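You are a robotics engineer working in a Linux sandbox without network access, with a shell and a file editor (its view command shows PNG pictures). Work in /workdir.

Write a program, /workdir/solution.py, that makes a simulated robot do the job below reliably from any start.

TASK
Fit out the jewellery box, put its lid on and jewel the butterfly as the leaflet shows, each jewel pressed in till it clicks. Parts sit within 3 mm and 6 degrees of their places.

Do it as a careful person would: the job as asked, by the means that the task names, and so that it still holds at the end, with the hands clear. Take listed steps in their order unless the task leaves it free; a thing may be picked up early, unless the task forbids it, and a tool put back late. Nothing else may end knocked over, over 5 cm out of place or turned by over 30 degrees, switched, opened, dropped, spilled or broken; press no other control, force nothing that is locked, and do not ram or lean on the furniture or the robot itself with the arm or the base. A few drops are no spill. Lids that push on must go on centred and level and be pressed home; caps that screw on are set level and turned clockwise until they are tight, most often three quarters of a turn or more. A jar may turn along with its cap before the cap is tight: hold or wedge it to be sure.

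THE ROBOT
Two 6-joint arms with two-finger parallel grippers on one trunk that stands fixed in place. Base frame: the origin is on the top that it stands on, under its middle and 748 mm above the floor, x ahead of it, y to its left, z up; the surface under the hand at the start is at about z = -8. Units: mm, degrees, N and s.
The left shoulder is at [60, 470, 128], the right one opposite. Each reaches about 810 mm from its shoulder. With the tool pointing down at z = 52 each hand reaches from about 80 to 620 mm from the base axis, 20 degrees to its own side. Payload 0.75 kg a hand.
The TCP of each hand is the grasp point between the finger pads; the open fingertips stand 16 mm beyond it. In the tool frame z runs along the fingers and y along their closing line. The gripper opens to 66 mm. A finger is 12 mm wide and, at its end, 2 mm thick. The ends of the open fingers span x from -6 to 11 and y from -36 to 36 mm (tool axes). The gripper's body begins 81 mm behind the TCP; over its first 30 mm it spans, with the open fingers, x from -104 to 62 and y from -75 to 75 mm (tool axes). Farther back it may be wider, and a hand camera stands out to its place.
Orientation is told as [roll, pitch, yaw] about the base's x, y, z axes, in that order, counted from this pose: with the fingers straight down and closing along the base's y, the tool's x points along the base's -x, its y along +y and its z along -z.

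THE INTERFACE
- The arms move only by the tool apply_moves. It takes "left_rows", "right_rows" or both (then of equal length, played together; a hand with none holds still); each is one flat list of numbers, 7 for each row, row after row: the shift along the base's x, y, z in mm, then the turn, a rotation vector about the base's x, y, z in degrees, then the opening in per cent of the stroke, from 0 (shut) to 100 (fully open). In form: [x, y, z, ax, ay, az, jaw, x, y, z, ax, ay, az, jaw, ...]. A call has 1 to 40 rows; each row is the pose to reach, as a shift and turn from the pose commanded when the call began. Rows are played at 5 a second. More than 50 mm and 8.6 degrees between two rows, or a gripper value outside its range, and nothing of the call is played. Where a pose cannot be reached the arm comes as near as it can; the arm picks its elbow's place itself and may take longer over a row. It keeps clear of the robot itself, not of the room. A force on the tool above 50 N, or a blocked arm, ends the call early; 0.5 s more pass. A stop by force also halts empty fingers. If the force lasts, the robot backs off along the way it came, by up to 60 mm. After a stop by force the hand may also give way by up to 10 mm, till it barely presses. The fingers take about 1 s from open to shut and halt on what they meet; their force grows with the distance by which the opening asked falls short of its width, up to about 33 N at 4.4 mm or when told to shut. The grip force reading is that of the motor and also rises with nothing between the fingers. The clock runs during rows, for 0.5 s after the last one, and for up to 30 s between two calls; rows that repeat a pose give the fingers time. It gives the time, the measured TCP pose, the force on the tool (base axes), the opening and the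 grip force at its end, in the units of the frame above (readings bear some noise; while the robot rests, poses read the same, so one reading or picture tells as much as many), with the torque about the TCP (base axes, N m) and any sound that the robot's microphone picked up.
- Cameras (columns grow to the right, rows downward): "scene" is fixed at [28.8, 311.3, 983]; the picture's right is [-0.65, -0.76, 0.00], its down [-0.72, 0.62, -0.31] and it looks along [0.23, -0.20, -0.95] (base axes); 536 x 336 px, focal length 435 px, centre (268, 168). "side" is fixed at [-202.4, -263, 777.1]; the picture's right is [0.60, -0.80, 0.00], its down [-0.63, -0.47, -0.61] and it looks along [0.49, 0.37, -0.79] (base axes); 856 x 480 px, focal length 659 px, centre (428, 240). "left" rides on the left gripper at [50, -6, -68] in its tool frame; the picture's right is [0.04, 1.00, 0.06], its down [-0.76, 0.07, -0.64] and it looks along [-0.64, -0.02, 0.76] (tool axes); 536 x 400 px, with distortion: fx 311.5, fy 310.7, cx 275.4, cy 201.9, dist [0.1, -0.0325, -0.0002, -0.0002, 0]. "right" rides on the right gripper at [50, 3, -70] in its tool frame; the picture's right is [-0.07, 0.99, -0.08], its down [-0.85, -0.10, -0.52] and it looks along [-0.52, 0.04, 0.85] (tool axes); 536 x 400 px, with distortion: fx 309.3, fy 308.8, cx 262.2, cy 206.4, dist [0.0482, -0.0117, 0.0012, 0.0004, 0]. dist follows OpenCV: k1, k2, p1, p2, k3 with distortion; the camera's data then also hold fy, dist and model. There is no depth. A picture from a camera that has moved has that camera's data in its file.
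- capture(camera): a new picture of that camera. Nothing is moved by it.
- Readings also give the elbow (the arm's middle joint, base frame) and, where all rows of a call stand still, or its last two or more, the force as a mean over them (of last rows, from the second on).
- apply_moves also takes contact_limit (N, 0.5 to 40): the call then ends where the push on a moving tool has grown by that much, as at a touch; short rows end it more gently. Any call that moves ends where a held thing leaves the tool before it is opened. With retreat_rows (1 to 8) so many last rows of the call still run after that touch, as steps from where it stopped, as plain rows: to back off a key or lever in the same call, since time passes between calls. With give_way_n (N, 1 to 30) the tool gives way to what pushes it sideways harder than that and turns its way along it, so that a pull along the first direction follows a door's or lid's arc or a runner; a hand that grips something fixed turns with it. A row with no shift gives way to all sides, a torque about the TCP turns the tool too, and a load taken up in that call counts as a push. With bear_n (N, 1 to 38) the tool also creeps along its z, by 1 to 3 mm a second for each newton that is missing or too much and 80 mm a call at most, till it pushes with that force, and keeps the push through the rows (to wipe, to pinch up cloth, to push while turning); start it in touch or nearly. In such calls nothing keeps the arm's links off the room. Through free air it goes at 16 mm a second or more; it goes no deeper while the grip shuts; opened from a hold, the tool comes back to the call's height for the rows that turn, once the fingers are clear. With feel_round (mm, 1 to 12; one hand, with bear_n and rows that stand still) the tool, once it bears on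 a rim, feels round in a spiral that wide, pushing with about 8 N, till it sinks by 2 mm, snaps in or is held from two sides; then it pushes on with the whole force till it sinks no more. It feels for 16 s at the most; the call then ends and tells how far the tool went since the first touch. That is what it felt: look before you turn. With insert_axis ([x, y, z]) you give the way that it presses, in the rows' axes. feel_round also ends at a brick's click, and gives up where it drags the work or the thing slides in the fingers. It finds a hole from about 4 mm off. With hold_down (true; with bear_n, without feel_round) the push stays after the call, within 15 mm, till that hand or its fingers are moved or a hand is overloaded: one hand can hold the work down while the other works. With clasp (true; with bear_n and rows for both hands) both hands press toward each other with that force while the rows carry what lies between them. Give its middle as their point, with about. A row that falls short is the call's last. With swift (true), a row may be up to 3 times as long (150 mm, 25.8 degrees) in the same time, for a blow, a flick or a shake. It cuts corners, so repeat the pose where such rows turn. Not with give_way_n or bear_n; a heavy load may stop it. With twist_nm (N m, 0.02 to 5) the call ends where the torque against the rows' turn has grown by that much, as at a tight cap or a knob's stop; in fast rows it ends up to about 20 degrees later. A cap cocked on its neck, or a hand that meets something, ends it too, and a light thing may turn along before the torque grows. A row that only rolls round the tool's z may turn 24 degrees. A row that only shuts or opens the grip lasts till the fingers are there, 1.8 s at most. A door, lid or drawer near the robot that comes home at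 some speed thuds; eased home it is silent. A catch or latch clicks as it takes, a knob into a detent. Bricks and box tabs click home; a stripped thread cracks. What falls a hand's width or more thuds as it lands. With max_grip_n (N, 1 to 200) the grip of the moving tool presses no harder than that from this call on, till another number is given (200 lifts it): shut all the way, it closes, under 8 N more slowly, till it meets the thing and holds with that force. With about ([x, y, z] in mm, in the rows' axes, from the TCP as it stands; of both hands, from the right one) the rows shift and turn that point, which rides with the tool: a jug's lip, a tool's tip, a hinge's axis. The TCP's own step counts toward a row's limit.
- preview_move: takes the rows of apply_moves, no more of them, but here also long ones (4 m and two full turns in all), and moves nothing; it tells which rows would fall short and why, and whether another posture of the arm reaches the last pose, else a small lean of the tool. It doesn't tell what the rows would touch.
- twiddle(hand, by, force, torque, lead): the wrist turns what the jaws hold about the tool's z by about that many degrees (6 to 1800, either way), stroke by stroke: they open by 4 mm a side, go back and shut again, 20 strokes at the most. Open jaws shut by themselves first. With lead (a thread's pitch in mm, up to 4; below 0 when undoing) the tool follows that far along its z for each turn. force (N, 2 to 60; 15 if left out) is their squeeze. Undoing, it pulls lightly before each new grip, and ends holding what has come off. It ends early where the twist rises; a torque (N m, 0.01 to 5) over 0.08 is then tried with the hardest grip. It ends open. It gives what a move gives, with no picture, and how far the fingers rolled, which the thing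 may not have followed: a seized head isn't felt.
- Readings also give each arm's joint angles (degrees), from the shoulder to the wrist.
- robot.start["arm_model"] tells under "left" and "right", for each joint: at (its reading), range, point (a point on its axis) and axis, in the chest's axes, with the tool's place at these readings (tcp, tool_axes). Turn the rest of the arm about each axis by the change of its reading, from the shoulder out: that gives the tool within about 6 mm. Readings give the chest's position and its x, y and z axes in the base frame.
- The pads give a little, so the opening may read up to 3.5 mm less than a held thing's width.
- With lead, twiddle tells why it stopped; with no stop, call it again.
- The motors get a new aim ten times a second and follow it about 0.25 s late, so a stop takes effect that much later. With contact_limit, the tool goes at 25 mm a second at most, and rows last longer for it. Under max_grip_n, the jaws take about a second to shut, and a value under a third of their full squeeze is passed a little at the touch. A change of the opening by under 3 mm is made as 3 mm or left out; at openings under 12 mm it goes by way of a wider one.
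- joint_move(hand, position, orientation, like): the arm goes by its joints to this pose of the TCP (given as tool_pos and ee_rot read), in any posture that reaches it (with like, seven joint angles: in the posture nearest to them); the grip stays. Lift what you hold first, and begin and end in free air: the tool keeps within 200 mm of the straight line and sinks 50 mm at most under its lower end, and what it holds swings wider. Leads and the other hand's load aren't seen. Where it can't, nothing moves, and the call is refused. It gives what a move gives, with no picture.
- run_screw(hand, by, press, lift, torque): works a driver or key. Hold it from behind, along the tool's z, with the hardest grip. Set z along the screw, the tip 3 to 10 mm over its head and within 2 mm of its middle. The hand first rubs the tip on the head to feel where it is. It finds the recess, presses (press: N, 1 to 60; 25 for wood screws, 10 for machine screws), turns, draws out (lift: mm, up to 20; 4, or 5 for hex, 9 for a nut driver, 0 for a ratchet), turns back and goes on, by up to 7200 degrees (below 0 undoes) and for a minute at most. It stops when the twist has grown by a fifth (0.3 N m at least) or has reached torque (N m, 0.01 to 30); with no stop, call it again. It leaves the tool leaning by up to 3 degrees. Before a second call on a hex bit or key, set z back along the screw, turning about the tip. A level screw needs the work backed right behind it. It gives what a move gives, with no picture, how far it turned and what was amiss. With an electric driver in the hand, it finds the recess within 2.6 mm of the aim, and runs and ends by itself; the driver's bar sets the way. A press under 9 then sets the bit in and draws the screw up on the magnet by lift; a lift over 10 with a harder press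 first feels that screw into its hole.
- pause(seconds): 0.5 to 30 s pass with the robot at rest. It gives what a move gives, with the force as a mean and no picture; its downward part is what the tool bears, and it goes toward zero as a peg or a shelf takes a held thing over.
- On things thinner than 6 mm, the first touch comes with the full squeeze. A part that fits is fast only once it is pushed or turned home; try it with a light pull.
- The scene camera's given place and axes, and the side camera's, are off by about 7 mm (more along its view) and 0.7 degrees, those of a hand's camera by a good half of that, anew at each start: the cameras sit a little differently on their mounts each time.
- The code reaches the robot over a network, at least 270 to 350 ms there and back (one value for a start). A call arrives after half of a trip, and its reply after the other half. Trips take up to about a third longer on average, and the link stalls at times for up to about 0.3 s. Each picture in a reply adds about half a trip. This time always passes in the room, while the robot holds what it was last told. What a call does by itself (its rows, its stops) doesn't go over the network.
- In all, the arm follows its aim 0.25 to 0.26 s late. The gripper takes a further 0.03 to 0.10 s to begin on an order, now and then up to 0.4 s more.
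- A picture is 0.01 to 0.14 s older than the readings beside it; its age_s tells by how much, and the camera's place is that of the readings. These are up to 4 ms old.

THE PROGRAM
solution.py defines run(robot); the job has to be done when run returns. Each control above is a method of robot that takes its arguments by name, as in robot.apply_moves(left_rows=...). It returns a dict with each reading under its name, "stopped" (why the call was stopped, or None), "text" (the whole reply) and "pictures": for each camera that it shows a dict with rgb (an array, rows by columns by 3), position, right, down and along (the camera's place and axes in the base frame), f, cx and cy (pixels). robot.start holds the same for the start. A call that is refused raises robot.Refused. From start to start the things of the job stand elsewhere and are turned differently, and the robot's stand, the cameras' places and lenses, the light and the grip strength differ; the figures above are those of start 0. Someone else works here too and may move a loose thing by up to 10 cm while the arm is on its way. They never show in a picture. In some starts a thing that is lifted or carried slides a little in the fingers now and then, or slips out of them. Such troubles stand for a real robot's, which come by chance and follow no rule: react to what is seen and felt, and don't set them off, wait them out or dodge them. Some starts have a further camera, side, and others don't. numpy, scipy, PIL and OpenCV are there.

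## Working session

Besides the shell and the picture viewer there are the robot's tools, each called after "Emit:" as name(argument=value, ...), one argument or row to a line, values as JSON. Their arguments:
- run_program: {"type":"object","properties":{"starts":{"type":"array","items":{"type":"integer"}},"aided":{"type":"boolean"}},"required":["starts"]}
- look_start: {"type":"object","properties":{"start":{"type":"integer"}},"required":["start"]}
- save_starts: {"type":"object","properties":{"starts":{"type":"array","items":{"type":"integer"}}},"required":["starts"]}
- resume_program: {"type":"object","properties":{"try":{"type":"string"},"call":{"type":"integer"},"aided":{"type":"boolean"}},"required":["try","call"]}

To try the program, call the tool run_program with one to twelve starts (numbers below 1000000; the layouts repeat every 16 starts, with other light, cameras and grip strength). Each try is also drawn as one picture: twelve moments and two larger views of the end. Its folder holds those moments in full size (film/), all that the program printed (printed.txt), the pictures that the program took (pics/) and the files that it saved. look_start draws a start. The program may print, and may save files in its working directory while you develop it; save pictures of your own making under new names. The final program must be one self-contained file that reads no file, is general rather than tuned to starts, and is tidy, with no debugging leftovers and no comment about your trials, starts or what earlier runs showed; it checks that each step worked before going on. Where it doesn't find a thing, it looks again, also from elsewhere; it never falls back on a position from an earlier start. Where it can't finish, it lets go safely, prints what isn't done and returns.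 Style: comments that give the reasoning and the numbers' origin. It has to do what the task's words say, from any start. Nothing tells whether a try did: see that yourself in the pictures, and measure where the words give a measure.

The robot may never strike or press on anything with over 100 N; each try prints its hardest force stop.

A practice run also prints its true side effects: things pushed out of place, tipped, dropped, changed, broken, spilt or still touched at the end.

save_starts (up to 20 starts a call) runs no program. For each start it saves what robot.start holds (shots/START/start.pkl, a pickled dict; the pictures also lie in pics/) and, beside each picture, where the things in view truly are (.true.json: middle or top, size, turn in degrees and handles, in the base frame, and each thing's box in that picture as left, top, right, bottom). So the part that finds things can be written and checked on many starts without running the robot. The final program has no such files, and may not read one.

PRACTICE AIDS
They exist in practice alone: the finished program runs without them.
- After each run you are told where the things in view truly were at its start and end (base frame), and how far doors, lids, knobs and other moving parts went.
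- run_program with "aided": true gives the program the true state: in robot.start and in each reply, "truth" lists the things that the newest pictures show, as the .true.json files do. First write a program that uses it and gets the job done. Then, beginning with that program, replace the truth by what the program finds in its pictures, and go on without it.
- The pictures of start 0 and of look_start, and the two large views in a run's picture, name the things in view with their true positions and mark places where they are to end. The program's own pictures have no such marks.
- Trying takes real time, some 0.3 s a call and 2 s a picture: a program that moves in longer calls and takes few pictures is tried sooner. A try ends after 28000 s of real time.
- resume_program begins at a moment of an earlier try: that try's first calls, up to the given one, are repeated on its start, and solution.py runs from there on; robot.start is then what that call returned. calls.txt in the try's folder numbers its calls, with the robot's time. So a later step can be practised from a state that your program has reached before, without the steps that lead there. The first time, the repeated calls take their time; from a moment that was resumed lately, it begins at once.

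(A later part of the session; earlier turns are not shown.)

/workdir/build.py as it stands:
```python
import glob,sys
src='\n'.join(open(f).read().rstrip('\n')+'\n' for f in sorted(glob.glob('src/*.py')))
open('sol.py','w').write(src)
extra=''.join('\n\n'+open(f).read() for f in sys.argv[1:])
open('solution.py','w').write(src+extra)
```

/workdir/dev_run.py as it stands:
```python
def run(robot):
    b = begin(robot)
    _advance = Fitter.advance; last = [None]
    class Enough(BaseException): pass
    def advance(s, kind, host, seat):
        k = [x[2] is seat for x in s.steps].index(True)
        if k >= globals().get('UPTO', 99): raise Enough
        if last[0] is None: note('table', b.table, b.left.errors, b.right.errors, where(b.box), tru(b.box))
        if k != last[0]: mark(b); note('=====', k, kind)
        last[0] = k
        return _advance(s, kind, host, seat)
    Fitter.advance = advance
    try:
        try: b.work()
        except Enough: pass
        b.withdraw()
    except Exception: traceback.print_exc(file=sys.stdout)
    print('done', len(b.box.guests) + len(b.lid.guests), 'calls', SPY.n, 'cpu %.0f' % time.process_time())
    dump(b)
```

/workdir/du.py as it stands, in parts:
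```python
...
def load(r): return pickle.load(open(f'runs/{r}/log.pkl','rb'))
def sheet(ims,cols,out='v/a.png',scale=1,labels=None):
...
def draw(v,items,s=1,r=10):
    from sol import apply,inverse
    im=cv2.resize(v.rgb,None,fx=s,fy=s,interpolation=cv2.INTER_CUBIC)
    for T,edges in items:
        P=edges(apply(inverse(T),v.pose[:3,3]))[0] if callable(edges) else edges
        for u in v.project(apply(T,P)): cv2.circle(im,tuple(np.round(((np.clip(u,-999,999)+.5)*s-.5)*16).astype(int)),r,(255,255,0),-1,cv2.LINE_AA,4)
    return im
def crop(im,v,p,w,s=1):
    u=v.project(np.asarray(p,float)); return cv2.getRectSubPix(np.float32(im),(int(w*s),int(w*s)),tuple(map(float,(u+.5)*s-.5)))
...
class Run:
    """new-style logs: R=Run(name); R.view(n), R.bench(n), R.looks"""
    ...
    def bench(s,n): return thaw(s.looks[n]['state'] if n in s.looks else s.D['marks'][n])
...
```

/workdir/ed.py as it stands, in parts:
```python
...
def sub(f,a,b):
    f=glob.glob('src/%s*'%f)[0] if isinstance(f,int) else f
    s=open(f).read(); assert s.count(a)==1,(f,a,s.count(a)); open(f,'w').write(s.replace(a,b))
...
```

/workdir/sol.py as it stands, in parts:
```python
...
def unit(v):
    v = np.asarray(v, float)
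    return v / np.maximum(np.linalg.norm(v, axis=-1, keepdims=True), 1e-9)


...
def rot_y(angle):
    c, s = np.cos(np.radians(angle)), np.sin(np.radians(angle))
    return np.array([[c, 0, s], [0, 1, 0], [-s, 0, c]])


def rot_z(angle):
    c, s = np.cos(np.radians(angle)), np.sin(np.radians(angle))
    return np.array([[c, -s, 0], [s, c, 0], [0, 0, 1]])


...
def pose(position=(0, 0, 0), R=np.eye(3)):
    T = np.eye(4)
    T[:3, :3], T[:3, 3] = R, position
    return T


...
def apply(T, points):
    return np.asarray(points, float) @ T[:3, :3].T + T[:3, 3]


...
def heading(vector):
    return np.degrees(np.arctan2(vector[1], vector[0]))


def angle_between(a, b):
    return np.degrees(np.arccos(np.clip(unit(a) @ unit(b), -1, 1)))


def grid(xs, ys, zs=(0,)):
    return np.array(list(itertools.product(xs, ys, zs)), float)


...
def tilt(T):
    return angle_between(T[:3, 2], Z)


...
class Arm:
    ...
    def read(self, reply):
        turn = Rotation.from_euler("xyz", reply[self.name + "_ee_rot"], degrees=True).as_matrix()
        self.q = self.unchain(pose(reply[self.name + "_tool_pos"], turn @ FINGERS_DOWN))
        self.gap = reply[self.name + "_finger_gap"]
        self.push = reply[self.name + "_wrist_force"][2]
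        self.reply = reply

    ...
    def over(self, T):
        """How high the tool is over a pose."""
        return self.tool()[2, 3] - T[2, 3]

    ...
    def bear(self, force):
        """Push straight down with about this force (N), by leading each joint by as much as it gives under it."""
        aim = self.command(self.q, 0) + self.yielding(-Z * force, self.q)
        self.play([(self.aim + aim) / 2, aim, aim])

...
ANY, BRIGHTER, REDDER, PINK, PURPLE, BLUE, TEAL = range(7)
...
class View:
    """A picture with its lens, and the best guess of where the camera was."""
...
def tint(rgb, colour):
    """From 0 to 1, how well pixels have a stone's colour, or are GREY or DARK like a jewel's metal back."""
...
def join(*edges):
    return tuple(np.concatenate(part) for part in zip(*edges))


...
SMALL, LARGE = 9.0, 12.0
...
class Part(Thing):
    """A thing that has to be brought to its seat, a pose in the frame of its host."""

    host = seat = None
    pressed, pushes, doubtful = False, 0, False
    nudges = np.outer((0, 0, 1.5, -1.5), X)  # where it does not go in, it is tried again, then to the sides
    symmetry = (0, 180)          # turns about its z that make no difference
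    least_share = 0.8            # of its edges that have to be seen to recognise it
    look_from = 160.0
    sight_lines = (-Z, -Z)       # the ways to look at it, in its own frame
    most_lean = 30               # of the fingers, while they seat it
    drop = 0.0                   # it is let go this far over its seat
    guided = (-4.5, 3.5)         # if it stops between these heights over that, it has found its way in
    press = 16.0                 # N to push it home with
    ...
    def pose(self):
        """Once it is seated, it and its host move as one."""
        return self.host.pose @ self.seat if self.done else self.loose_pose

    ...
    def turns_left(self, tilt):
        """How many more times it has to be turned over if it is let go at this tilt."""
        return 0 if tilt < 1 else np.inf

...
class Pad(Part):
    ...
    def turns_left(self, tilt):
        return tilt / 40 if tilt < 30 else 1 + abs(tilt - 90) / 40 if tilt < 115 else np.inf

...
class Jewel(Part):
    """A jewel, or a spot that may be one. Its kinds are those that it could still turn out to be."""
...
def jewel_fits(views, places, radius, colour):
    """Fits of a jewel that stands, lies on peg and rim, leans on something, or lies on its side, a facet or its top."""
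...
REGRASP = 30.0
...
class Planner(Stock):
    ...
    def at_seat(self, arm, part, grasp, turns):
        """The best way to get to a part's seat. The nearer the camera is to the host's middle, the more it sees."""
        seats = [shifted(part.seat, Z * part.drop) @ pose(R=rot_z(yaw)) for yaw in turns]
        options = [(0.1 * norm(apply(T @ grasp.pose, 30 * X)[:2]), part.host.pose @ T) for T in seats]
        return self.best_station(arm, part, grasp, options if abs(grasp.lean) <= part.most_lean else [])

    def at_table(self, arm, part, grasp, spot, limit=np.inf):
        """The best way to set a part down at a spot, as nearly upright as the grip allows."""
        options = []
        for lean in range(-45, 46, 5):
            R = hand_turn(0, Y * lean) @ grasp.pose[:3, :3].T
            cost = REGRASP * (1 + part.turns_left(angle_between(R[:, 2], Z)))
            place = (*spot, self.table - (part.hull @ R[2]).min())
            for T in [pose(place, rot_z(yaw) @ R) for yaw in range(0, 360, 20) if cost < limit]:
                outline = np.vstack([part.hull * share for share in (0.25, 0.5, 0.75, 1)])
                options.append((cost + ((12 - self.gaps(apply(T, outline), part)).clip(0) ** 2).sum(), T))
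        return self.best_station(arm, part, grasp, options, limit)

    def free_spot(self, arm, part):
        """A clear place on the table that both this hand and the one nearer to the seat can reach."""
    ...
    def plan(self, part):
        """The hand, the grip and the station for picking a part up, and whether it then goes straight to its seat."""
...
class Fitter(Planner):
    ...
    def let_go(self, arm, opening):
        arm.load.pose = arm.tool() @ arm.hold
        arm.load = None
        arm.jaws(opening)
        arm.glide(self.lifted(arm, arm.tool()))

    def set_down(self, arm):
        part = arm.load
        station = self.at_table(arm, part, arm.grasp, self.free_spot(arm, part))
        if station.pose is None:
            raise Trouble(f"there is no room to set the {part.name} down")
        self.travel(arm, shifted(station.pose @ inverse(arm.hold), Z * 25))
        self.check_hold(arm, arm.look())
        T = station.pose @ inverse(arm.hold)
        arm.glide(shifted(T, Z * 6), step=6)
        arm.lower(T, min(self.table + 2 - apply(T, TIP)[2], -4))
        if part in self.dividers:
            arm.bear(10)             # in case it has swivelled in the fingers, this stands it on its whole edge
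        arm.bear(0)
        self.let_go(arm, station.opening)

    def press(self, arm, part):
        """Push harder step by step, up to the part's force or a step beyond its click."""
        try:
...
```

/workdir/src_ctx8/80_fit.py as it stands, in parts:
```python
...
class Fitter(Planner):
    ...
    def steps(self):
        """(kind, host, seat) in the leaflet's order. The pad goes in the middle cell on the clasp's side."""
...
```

View /workdir/runs/030_start178/film.png

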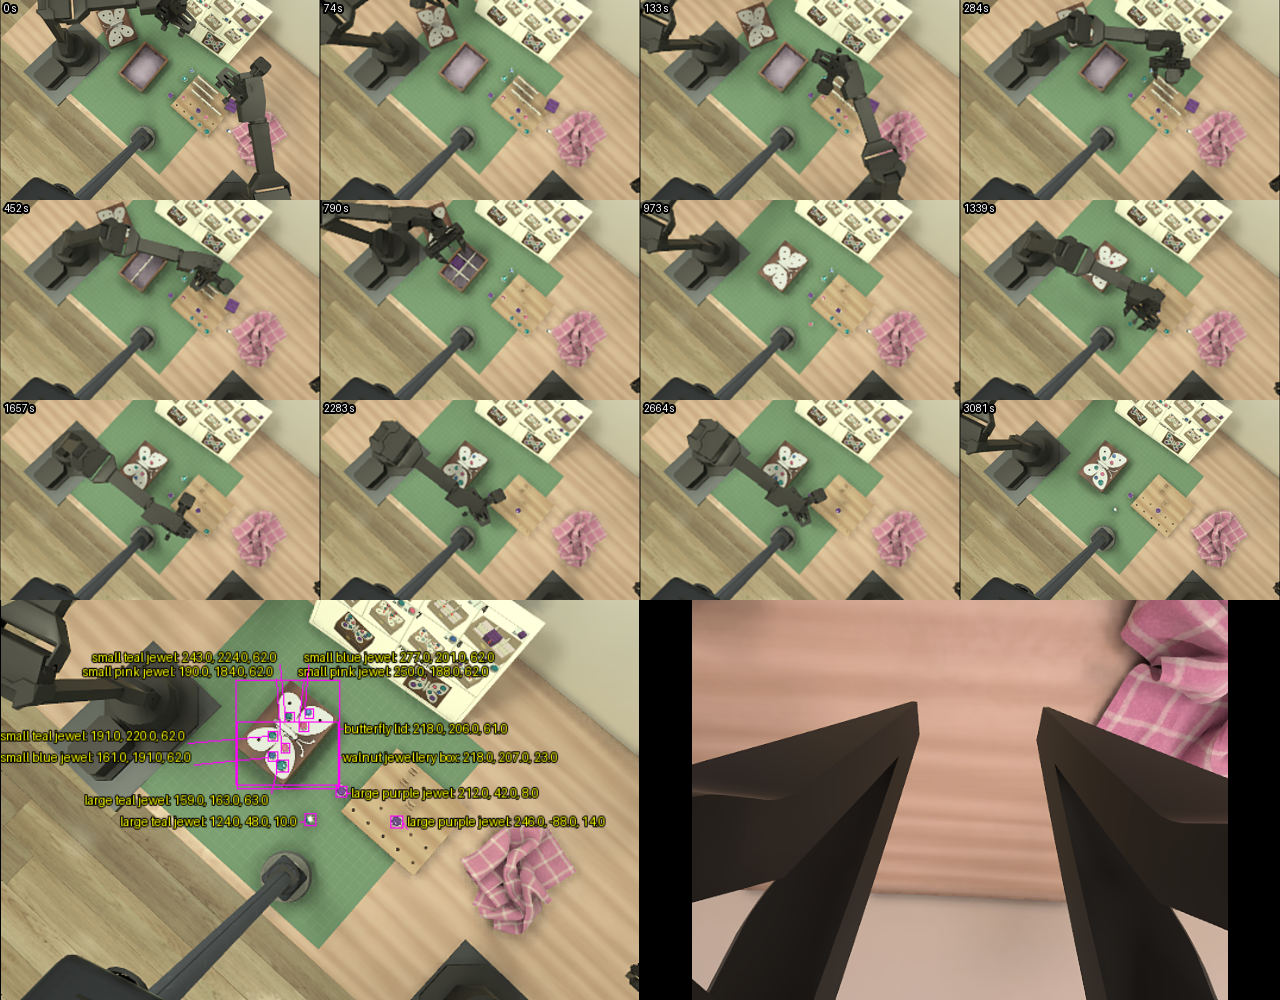

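```bash
cd /workdir; ls runs/030_start178 runs/030_start178/pics | head -20; ls runs/030_start178/pics | wc -l; ls runs/030_start178/pics | tail -5; tail -60 runs/030_start178/calls.txt | cut -c1-200
```

```text
runs/030_start178:
calls.txt
film
film.png
pics
printed.txt
solution.py

runs/030_start178/pics:
000_left.json
000_left.png
000_right.json
000_right.png
000_scene.json
000_scene.png
000_side.json
000_side.png
003_left.json
003_left.png
005_left.json
734
991_left.png
993_left.json
993_left.png
998_left.json
998_left.png
1308 2955.9 s apply_moves
1309 2957.7 s apply_moves
1310 2959.2 s apply_moves
1311 2960.6 s apply_moves
1312 2964.4 s apply_moves
1313 2966.0 s apply_moves
1314 2969.4 s apply_moves
1315 2969.7 s capture
1316 2974.0 s apply_moves
1317 2974.3 s capture
1318 2982.6 s apply_moves
1319 2984.2 s apply_moves
1320 2987.2 s apply_moves
1321 2987.5 s capture
1322 2990.1 s apply_moves
1323 2990.4 s capture
1324 2993.2 s apply_moves
1325 2995.8 s apply_moves
1326 2998.2 s apply_moves
1327 2999.6 s apply_moves
1328 3000.0 s capture
1329 3002.9 s apply_moves
1330 3005.2 s apply_moves
1331 3005.5 s capture
1332 3008.1 s apply_moves
1333 3009.4 s apply_moves
1334 3010.8 s apply_moves
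1335 3012.4 s apply_moves
1336 3014.3 s apply_moves
1337 3015.7 s apply_moves
1338 3017.1 s apply_moves
1339 3020.9 s apply_moves
1340 3022.6 s apply_moves
1341 3026.0 s apply_moves
1342 3026.3 s capture
1343 3030.6 s apply_moves
1344 3030.9 s capture
1345 3039.0 s apply_moves
1346 3040.6 s apply_moves
1347 3043.6 s apply_moves
1348 3043.8 s capture
1349 3046.4 s apply_moves
1350 3046.7 s capture
1351 3049.5 s apply_moves
1352 3051.9 s apply_moves
1353 3053.2 s apply_moves
1354 3053.6 s capture
1355 3056.6 s apply_moves
1356 3059.0 s apply_moves
1357 3059.3 s capture
1358 3061.9 s apply_moves
1359 3063.3 s apply_moves
1360 3064.7 s apply_moves
1361 3066.3 s apply_moves
1362 3068.1 s apply_moves
1363 3069.5 s apply_moves
1364 3070.9 s apply_moves
1365 3074.7 s apply_moves
1366 3075.9 s apply_moves
1367 3080.9 s apply_moves
```

```bash
cd /workdir && python3 build.py dev_log.py dev_run.py && python3 - <<'EOF'
import glob,cv2,du,re
F=sorted(glob.glob('runs/030_start178/pics/*.png'),key=lambda f:int(f.split('/')[-1].split('_')[0]))
F=[f for f in F if 850<int(f.split('/')[-1].split('_')[0])<1000]
print(len(F))
du.sheet([cv2.imread(f)[60:320,140:400,::-1] for f in F[:42]],7,scale=0.8,labels=[f.split('/')[-1][:-4] for f in F])
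EOF
```

```text
47
```

View /workdir/v/a.png

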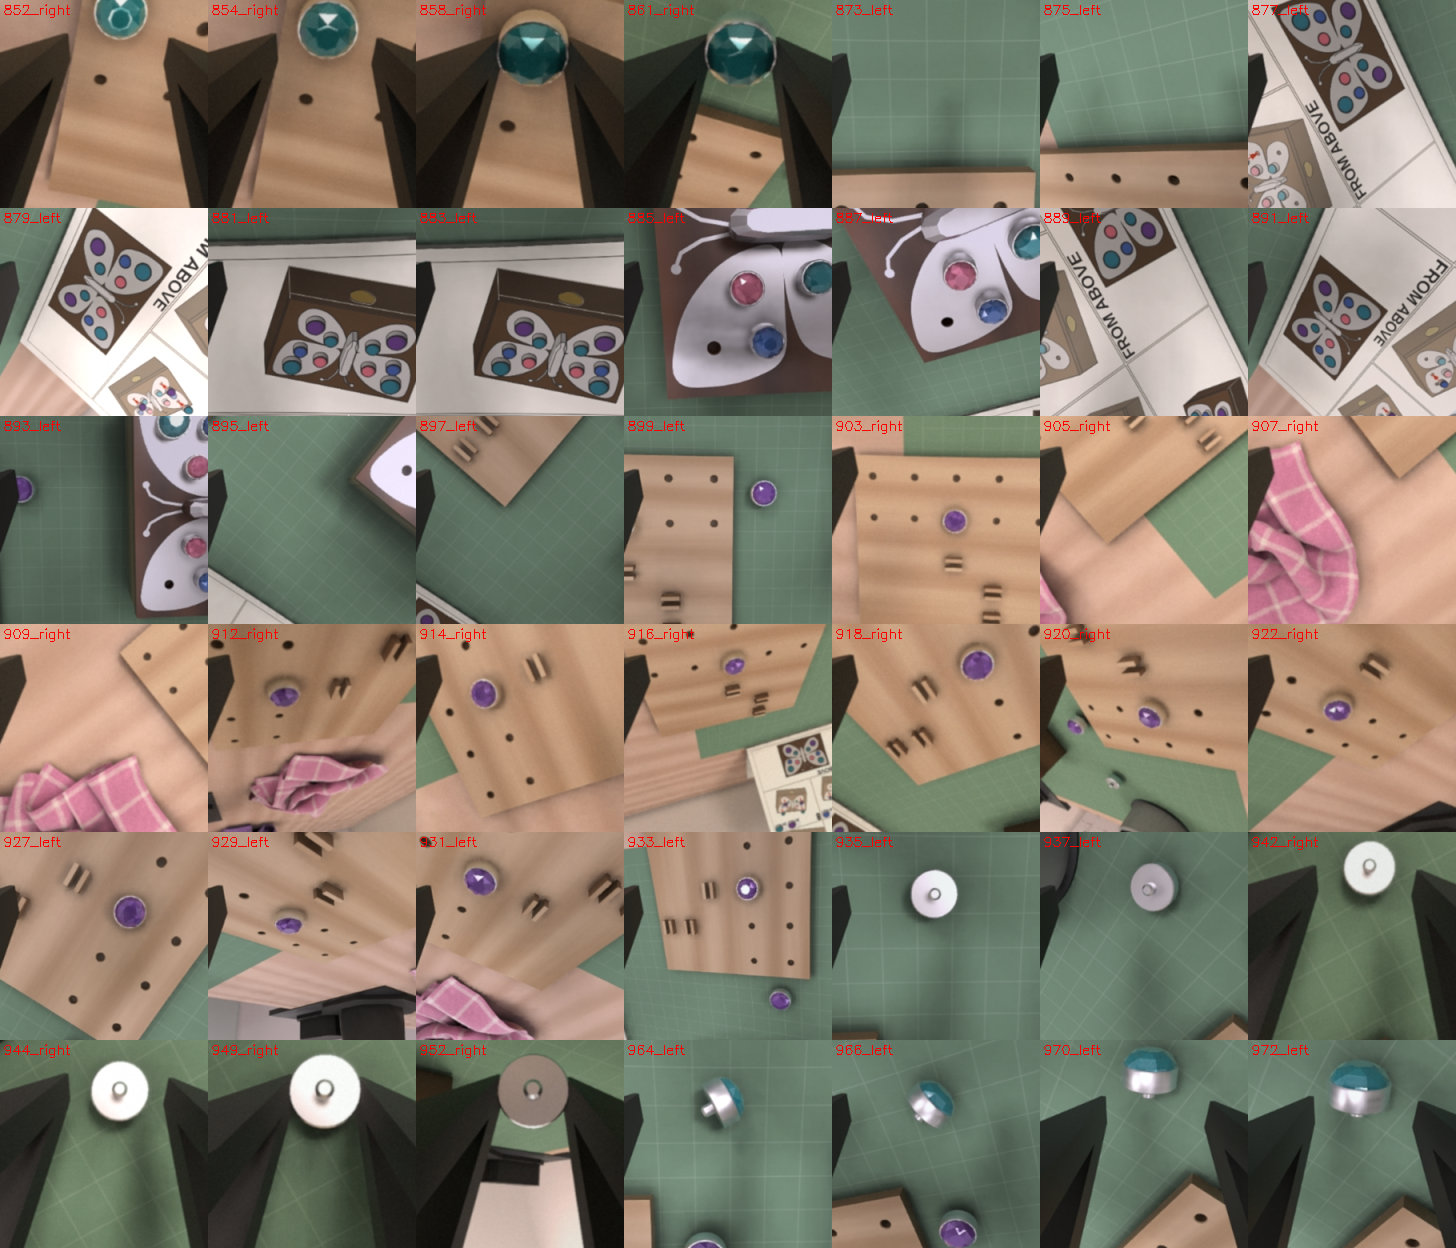

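```bash
cd /workdir && python3 - <<'EOF'
import glob,cv2,du,re
F=sorted(glob.glob('runs/030_start178/pics/*.png'),key=lambda f:int(f.split('/')[-1].split('_')[0]))
F=[f for f in F if 960<int(f.split('/')[-1].split('_')[0])]
print(len(F))
du.sheet([cv2.imread(f)[30:270,160:400,::-1] for f in F[:48]],12,scale=0.55,labels=[f.split('/')[-1][:-4] for f in F])
EOF
```

```text
108
```

View /workdir/v/a.png

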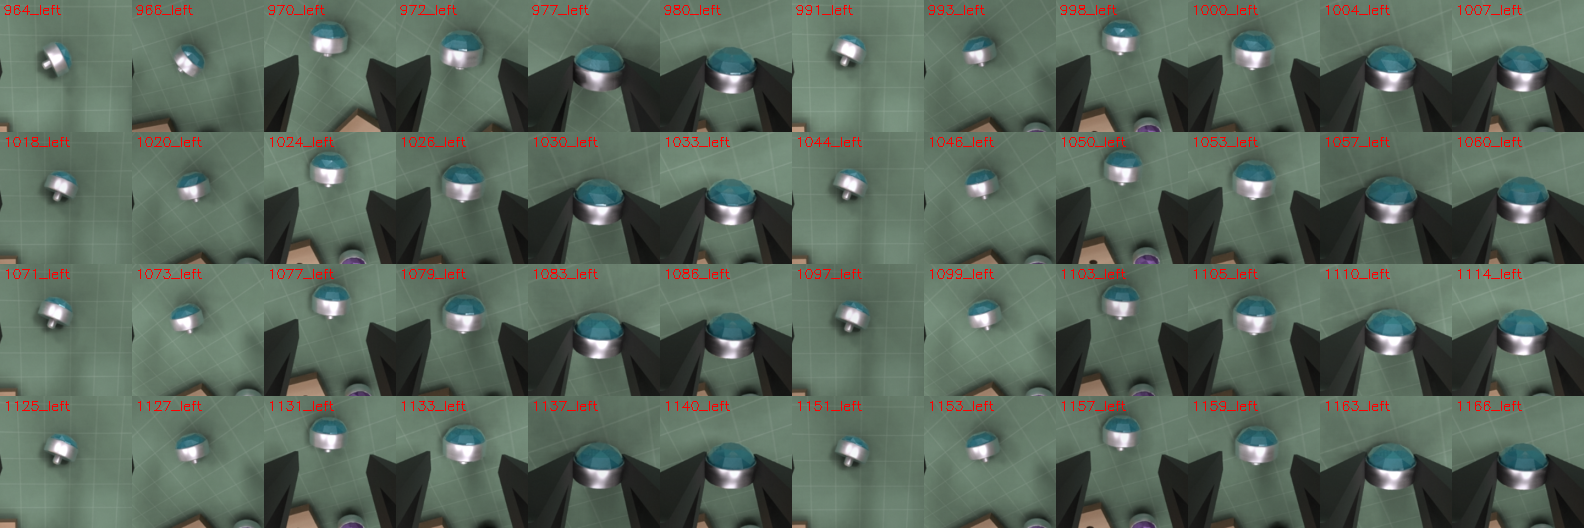

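```bash
cd /workdir && export OMP_NUM_THREADS=1 && python3 - <<'EOF'
import json,numpy as np,sol
np.set_printoptions(precision=2,suppress=True)
def cam(n,h='left'):
    j=json.load(open(f'runs/030_start178/pics/{n:03d}_{h}.json')); 
    return np.array(j['position']),np.array([j['right'],j['down'],j['along']]).T
M=np.array([[0.04,1,0.06],[-0.76,0.07,-0.64],[-0.64,-0.02,0.76]]).T
for n in (977,980,1004,1007,1030,1033,1057,1060):
    p,R=cam(n); T=R@M.T; tcp=p-T@(50,-6,-68)
    print(n,tcp+T[:,2]*16,'z',T[:,2],'x',T[:,0],'lean',np.degrees(np.arcsin(T[2,0])).round())
EOF
```

```text
977 [142.28  55.09  -3.15] z [-0.15  0.04 -0.98] x [-0.4   0.9   0.09] lean 5.0
980 [139.32  56.46  25.3 ] z [ 0.04  0.15 -0.98] x [-0.91  0.41  0.03] lean 1.0
1004 [139.41  55.89   2.18] z [ 0.01  0.16 -0.98] x [-0.89  0.44  0.06] lean 3.0
1007 [140.16  56.47  29.83] z [ 0.03  0.15 -0.98] x [-0.9   0.42  0.03] lean 2.0
1030 [138.96  57.75   1.37] z [ 0.01  0.16 -0.98] x [-0.9   0.42  0.06] lean 3.0
1033 [140.24  56.58  26.34] z [ 0.04  0.15 -0.98] x [-0.91  0.41  0.03] lean 2.0
1057 [140.55  55.58   1.38] z [ 0.03  0.15 -0.98] x [-0.91  0.41  0.03] lean 2.0
1060 [139.76  57.    26.87] z [ 0.04  0.15 -0.98] x [-0.91  0.41  0.02] lean 1.0
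```

```bash
cd /workdir && export OMP_NUM_THREADS=1 && grep "=====" runs/028_start162/notes.txt | tail -4 && cat > t86.py <<'EOF'
import du,sol,sys,numpy as np
from sol import *
R=du.Run('028_start162'); n=int([l.split()[0] for l in open('runs/028_start162/notes.txt') if '===== 12' in l][0]); b=R.bench(n)
j=[j for j in b.jewels if not j.done and not j.lost and j.kinds==['large teal jewel']][0]
j.host,j.seat=b.lid,b.steps[12][2]
print(b.box.pose[:3,3],[(x.pose[:2,3].round(),len(x.kinds)) for x in b.jewels if not x.done and not x.lost])
for yaw in range(0,360,30):
    Rj=rot_z(yaw+5)@rot_y(93); j.pose=pose((140,56,b.table-(j.hull@Rj[2]).min()),Rj)
    arm,g,st,d=b.plan(j); spot=b.free_spot(arm,j); s=b.at_table(arm,j,g,spot)
    print(yaw+5,arm.name,'lean',g.lean,'pick %.0f'%st.cost,'spot',spot,'set %.0f'%s.cost,'tilt %.0f'%tilt(s.pose))
EOF
python3 t86.py
```

```text
828 1876s ===== 11 large teal jewel
899 2019s ===== 12 large teal jewel
965 2141s ===== 13 large purple jewel
1000 2210s ===== 14 large purple jewel
[225.35 201.57  -3.15] [(array([217.,  40.]), 1), (array([250., -92.]), 1), (array([312.,  46.]), 1), (array([ 260., -323.]), 1), (array([ 280., -287.]), 5), (array([504.,  84.]), 1), (array([461., 233.]), 5), (array([508.,  33.]), 1), (array([514.,  56.]), 5)]
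5 left lean 70 pick 6 spot [140.    51.57] set 67 tilt 50
35 left lean -80 pick 3 spot [140.    51.57] set 70 tilt 50
65 left lean -85 pick 2 spot [140.    51.57] set 71 tilt 50
95 right lean -85 pick 3 spot [130.    41.57] set 71 tilt 50
125 left lean -80 pick 5 spot [140.    51.57] set 70 tilt 50
155 left lean 85 pick 19 spot [140.    51.57] set 71 tilt 50
185 left lean 85 pick 5 spot [140.    51.57] set 71 tilt 50
215 left lean 85 pick 5 spot [140.    51.57] set 71 tilt 50
245 left lean 85 pick 5 spot [140.    51.57] set 71 tilt 50
275 left lean -85 pick 11 spot [140.    51.57] set 71 tilt 50
305 left lean -60 pick 8 spot [140.    51.57] set 65 tilt 50
335 left lean -60 pick 8 spot [140.    51.57] set 65 tilt 50
```

```bash
cd /workdir && export OMP_NUM_THREADS=1 && cat > t87.py <<'EOF'
import du,sol,sys,json,cv2,numpy as np
from sol import *
def view(n,h='left'):
    f=f'runs/030_start178/pics/{n:03d}_{h}'; j=json.load(open(f+'.json')); j['rgb']=cv2.imread(f+'.png')[...,::-1]; return View(j)
E=partial(jewel_edges,LARGE,TEAL); ims=[]
for n in (964,966,991,993,1044,1046,1050,1053,1057,1060):
    v=view(n); m=(tint(v.rgb,TEAL)>0.3)&(v.rgb[...,2]>v.rgb[...,1]*0.98); m[300:]=0
    k,lab,st,c=cv2.connectedComponentsWithStats(np.uint8(m)); u=c[1+st[1:,4].argmax()]
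    ray=unit(np.r_[(u-(275,202))/311,1]); d={1050:118,1053:105,1057:88,1060:88}.get(n,140)
    P=np.vstack([apply(v.pose,ray*(d+dd)+grid(np.arange(-12,13,1.5),np.arange(-12,13,1.5),[0])) for dd in (-10,0,10,20)])
    F=sorted(jewel_fits([v],P,LARGE,TEAL),key=lambda f:-f.worth)
    print(n,[(round(tilt(f.pose)),round(heading(f.pose[:3,2])),round(f.worth,2)) for f in F[:5]])
    ims.append(du.crop(du.draw(v,[(F[0].pose,E)],2),v,F[0].pose[:3,3],130,2))
du.sheet(ims,5)
EOF
python3 t87.py 2>&1 | sed 's/np.float64//g' | tail -12
```

```text
964 [(92, 114, (0.72)), (92, 113, (0.71)), (88, 111, (0.66)), (180, 168, (0.54)), (120, 69, (0.39))]
966 [(94, 115, (0.85)), (94, 115, (0.82)), (127, 0, (0.46)), (60, -68, (0.45)), (64, -67, (0.4))]
991 [(94, 152, (0.84)), (93, 152, (0.79)), (180, 29, (0.54)), (135, -171, (0.48)), (81, 151, (0.39))]
993 [(95, 153, (0.9)), (95, 154, (0.88)), (64, -22, (0.45)), (180, 156, (0.42)), (140, 168, (0.36))]
1044 [(93, 153, (0.74)), (91, 155, (0.66)), (180, 6, (0.59)), (88, 147, (0.51)), (128, -149, (0.41))]
1046 [(95, 154, (0.9)), (96, 154, (0.89)), (142, -162, (0.47)), (180, -178, (0.47)), (126, -122, (0.45))]
1050 [(96, 151, (0.8)), (92, 155, (0.58)), (139, 27, (0.43)), (180, -36, (0.43)), (60, -23, (0.37))]
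1053 [(96, 151, (0.72)), (93, 154, (0.58)), (133, 40, (0.39)), (180, 71, (0.39)), (124, -21, (0.38))]
1057 [(97, 151, (0.69)), (97, 150, (0.59)), (34, -5, (0.53)), (71, 157, (0.48)), (180, 67, (0.44))]
1060 [(97, 151, (0.72)), (95, 151, (0.67)), (139, -17, (0.45)), (75, 175, (0.43)), (135, -15, (0.42))]
```

View /workdir/v/a.png

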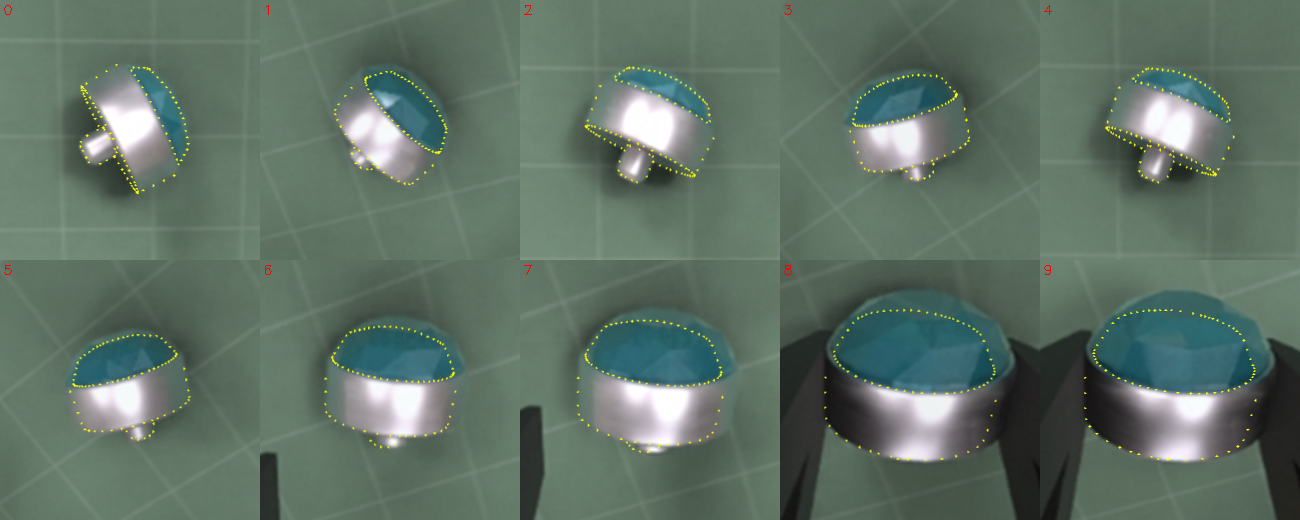

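```bash
cd /workdir && export OMP_NUM_THREADS=1 && grep -c "rests" src/70_plan.py; python3 - <<'EOF'
from ed import *
if 'part.rests' not in open('src/70_plan.py').read():
    sub(45,'''    pressed, pushes, doubtful = False, 0, False
''','''    pressed = doubtful = False
    pushes = rests = 0           # how often it has been pushed on in its seat, and set down on the table
''')
    sub(70,'''            cost = REGRASP * (1 + part.turns_left(angle_between(R[:, 2], Z)))
''','''            # The cost grows with each rest, or an easy grip that gains nothing might win over and over.
            cost = REGRASP * (1 + part.rests / 4) * (1 + part.turns_left(angle_between(R[:, 2], Z)))
''')
    sub(80,'''        arm.bear(0)
        self.let_go(arm, station.opening)
''','''        arm.bear(0)
        self.let_go(arm, station.opening)
        part.rests += 1
        self.failures += [T] * (part.rests > 3)      # three rests are enough to turn a jewel over
''')
EOF
python3 build.py dev_log.py dev_run.py && cat > t88.py <<'EOF'
import du,sol,sys,numpy as np,glob
from sol import *
rng=np.random.default_rng(int(sys.argv[1]))
for r in sorted(glob.glob('runs/028_*'))[int(sys.argv[1])%2::2]:
    R=du.Run(r[5:]); n=int([l.split()[0] for l in open(r+'/notes.txt') if '===== 7' in l][0])
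    for k in range(5):
        b=R.bench(n); step=rng.integers(7,15); kind=b.steps[step][0]
        j=Jewel([kind],pose((250,b.box.pose[1,3]-rng.uniform(150,380),0))); b.jewels.append(j); j.host,j.seat=b.lid,b.steps[step][2]
        def put(xy,yaw,t):
            Rj=rot_z(yaw)@rot_y(t); j.pose=pose((*xy,b.table-(j.hull@Rj[2]).min()),Rj)
        put(b.free_spot(b.right,j),rng.uniform(0,360),rng.choice([93,93,132,40])); out=[]
        for i in range(12):
            try: arm,g,st,d=b.plan(j)
            except Trouble as e: out.append(str(e)); break
            out.append('%d%s%.0f'%(round(tilt(j.pose)),arm.name[0],st.cost))
            if d: out.append('seat %.0f'%b.at_seat(arm,j,g,j.symmetry).cost); break
            s=b.at_table(arm,j,g,b.free_spot(arm,j)); t=tilt(s.pose)
            out[-1]+='/%.0f'%(s.cost-REGRASP*(1+j.rests/4)*(1+j.turns_left(t)))
            j.rests+=1; b.failures+=[s.pose@g.pose]*(j.rests>3)
            put(s.pose[:2,3],heading(s.pose[:3,2]),0 if t<1 else 74-3.3*j.rounding if t<55 else 93 if t<105 else 180)
        print(r[-3:],step,len(out),' '.join(out),flush=True)
EOF
(timeout 560 python3 t88.py 0 > o0.txt 2>&1 &) ; timeout 560 python3 t88.py 1 > o1.txt 2>&1; cat o0.txt o1.txt | cut -c1-150
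```

```text
0
160 13 4 132l5/4 93l1/10 34l7 seat 13
160 7 3 93l5/6 44l9 seat 14
160 11 4 132r10/20 34l2/6 0l0 seat 11
160 11 2 40l7 seat 17
160 10 2 40l9 seat 13
162 13 4 93r11/9 34l0/9 0l0 seat 9
162 7 6 93l5/6 44l1/1 44l0/1 44l39/9 0l1 seat 11
162 7 4 93r17/10 44l8/9 0l0 seat 8
162 9 5 132l4/5 93l26/16 44r19/9 0l1 seat 13
162 13 3 40r15/8 0l0 seat 9
166 13 5 132l5/4 93r11/9 34l1/8 0l0 seat 10
166 11 5 132l1/10 93r11/9 34l5/9 0l1 seat 14
166 10 4 93l5/6 44l1/10 0l0 seat 9
166 11 4 93l10/10 34r12/8 0l2 seat 11
166 12 5 132l1/9 93l2/9 34l1/8 0l0 seat 11
168 9 3 40l1/10 0l0 seat 9
168 7 4 93r5/6 44l9/8 0l0 seat 23
168 9 4 93l5/6 44r6/20 0l0 seat 9
168 12 3 93r1/20 34r18 seat 18
168 14 2 40l9 seat 13
170 11 4 93l8/2 34r18/9 0l0 seat 11
170 11 6 132r9/6 93l2/1 93r20/9 34l1/9 0l0 seat 11
161 10 4 132l5/4 93l5/6 44l17 seat 17
161 13 2 40l15 seat 13
161 9 2 40l13 seat 16
161 7 3 93l5/6 44l29 seat 11
161 13 3 93l2/9 34l21 seat 17
164 7 4 93l17/10 44l9/8 0l0 seat 8
164 14 4 93l11/9 34l0/9 0l0 seat 9
164 7 4 93l5/6 44l8/9 0l0 seat 8
164 12 3 40r7/10 0l0 seat 11
164 14 3 93l7/4 34l34 seat 17
167 10 4 132l2/8 93l5/6 44l10 seat 13
167 10 3 40l2/8 0l0 seat 9
167 10 3 93l1/11 44l27 seat 16
167 9 4 93r5/6 44l7/10 0l0 seat 9
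167 8 4 132l5/4 93l5/6 44l9 seat 17
169 11 4 132r25/10 34l2/6 0l0 seat 11
169 7 3 93r5/6 44l16 seat 14
169 13 3 40l2/8 0l0 seat 10
169 9 3 93l5/6 44l31 seat 16
169 12 2 40l10 seat 18
171 11 3 93l1/10 34l7 seat 15
171 9 4 132l5/4 93l5/6 44l29 seat 13
171 10 3 93r5/6 44l27 seat 18
171 14 3 40l2/8 0l0 seat 9
171 9 2 40l14 seat 17
174 14 4 93l8/2 34r7/9 0l0 seat 10
174 14 3 40l7/9 0l0 seat 10
174 9 4 93l6/5 44l19/9 0l2 seat 10
174 13 2 40l14 seat 13
174 10 5 93l17/10 44l1/0 44l29/9 0l1 seat 13
```

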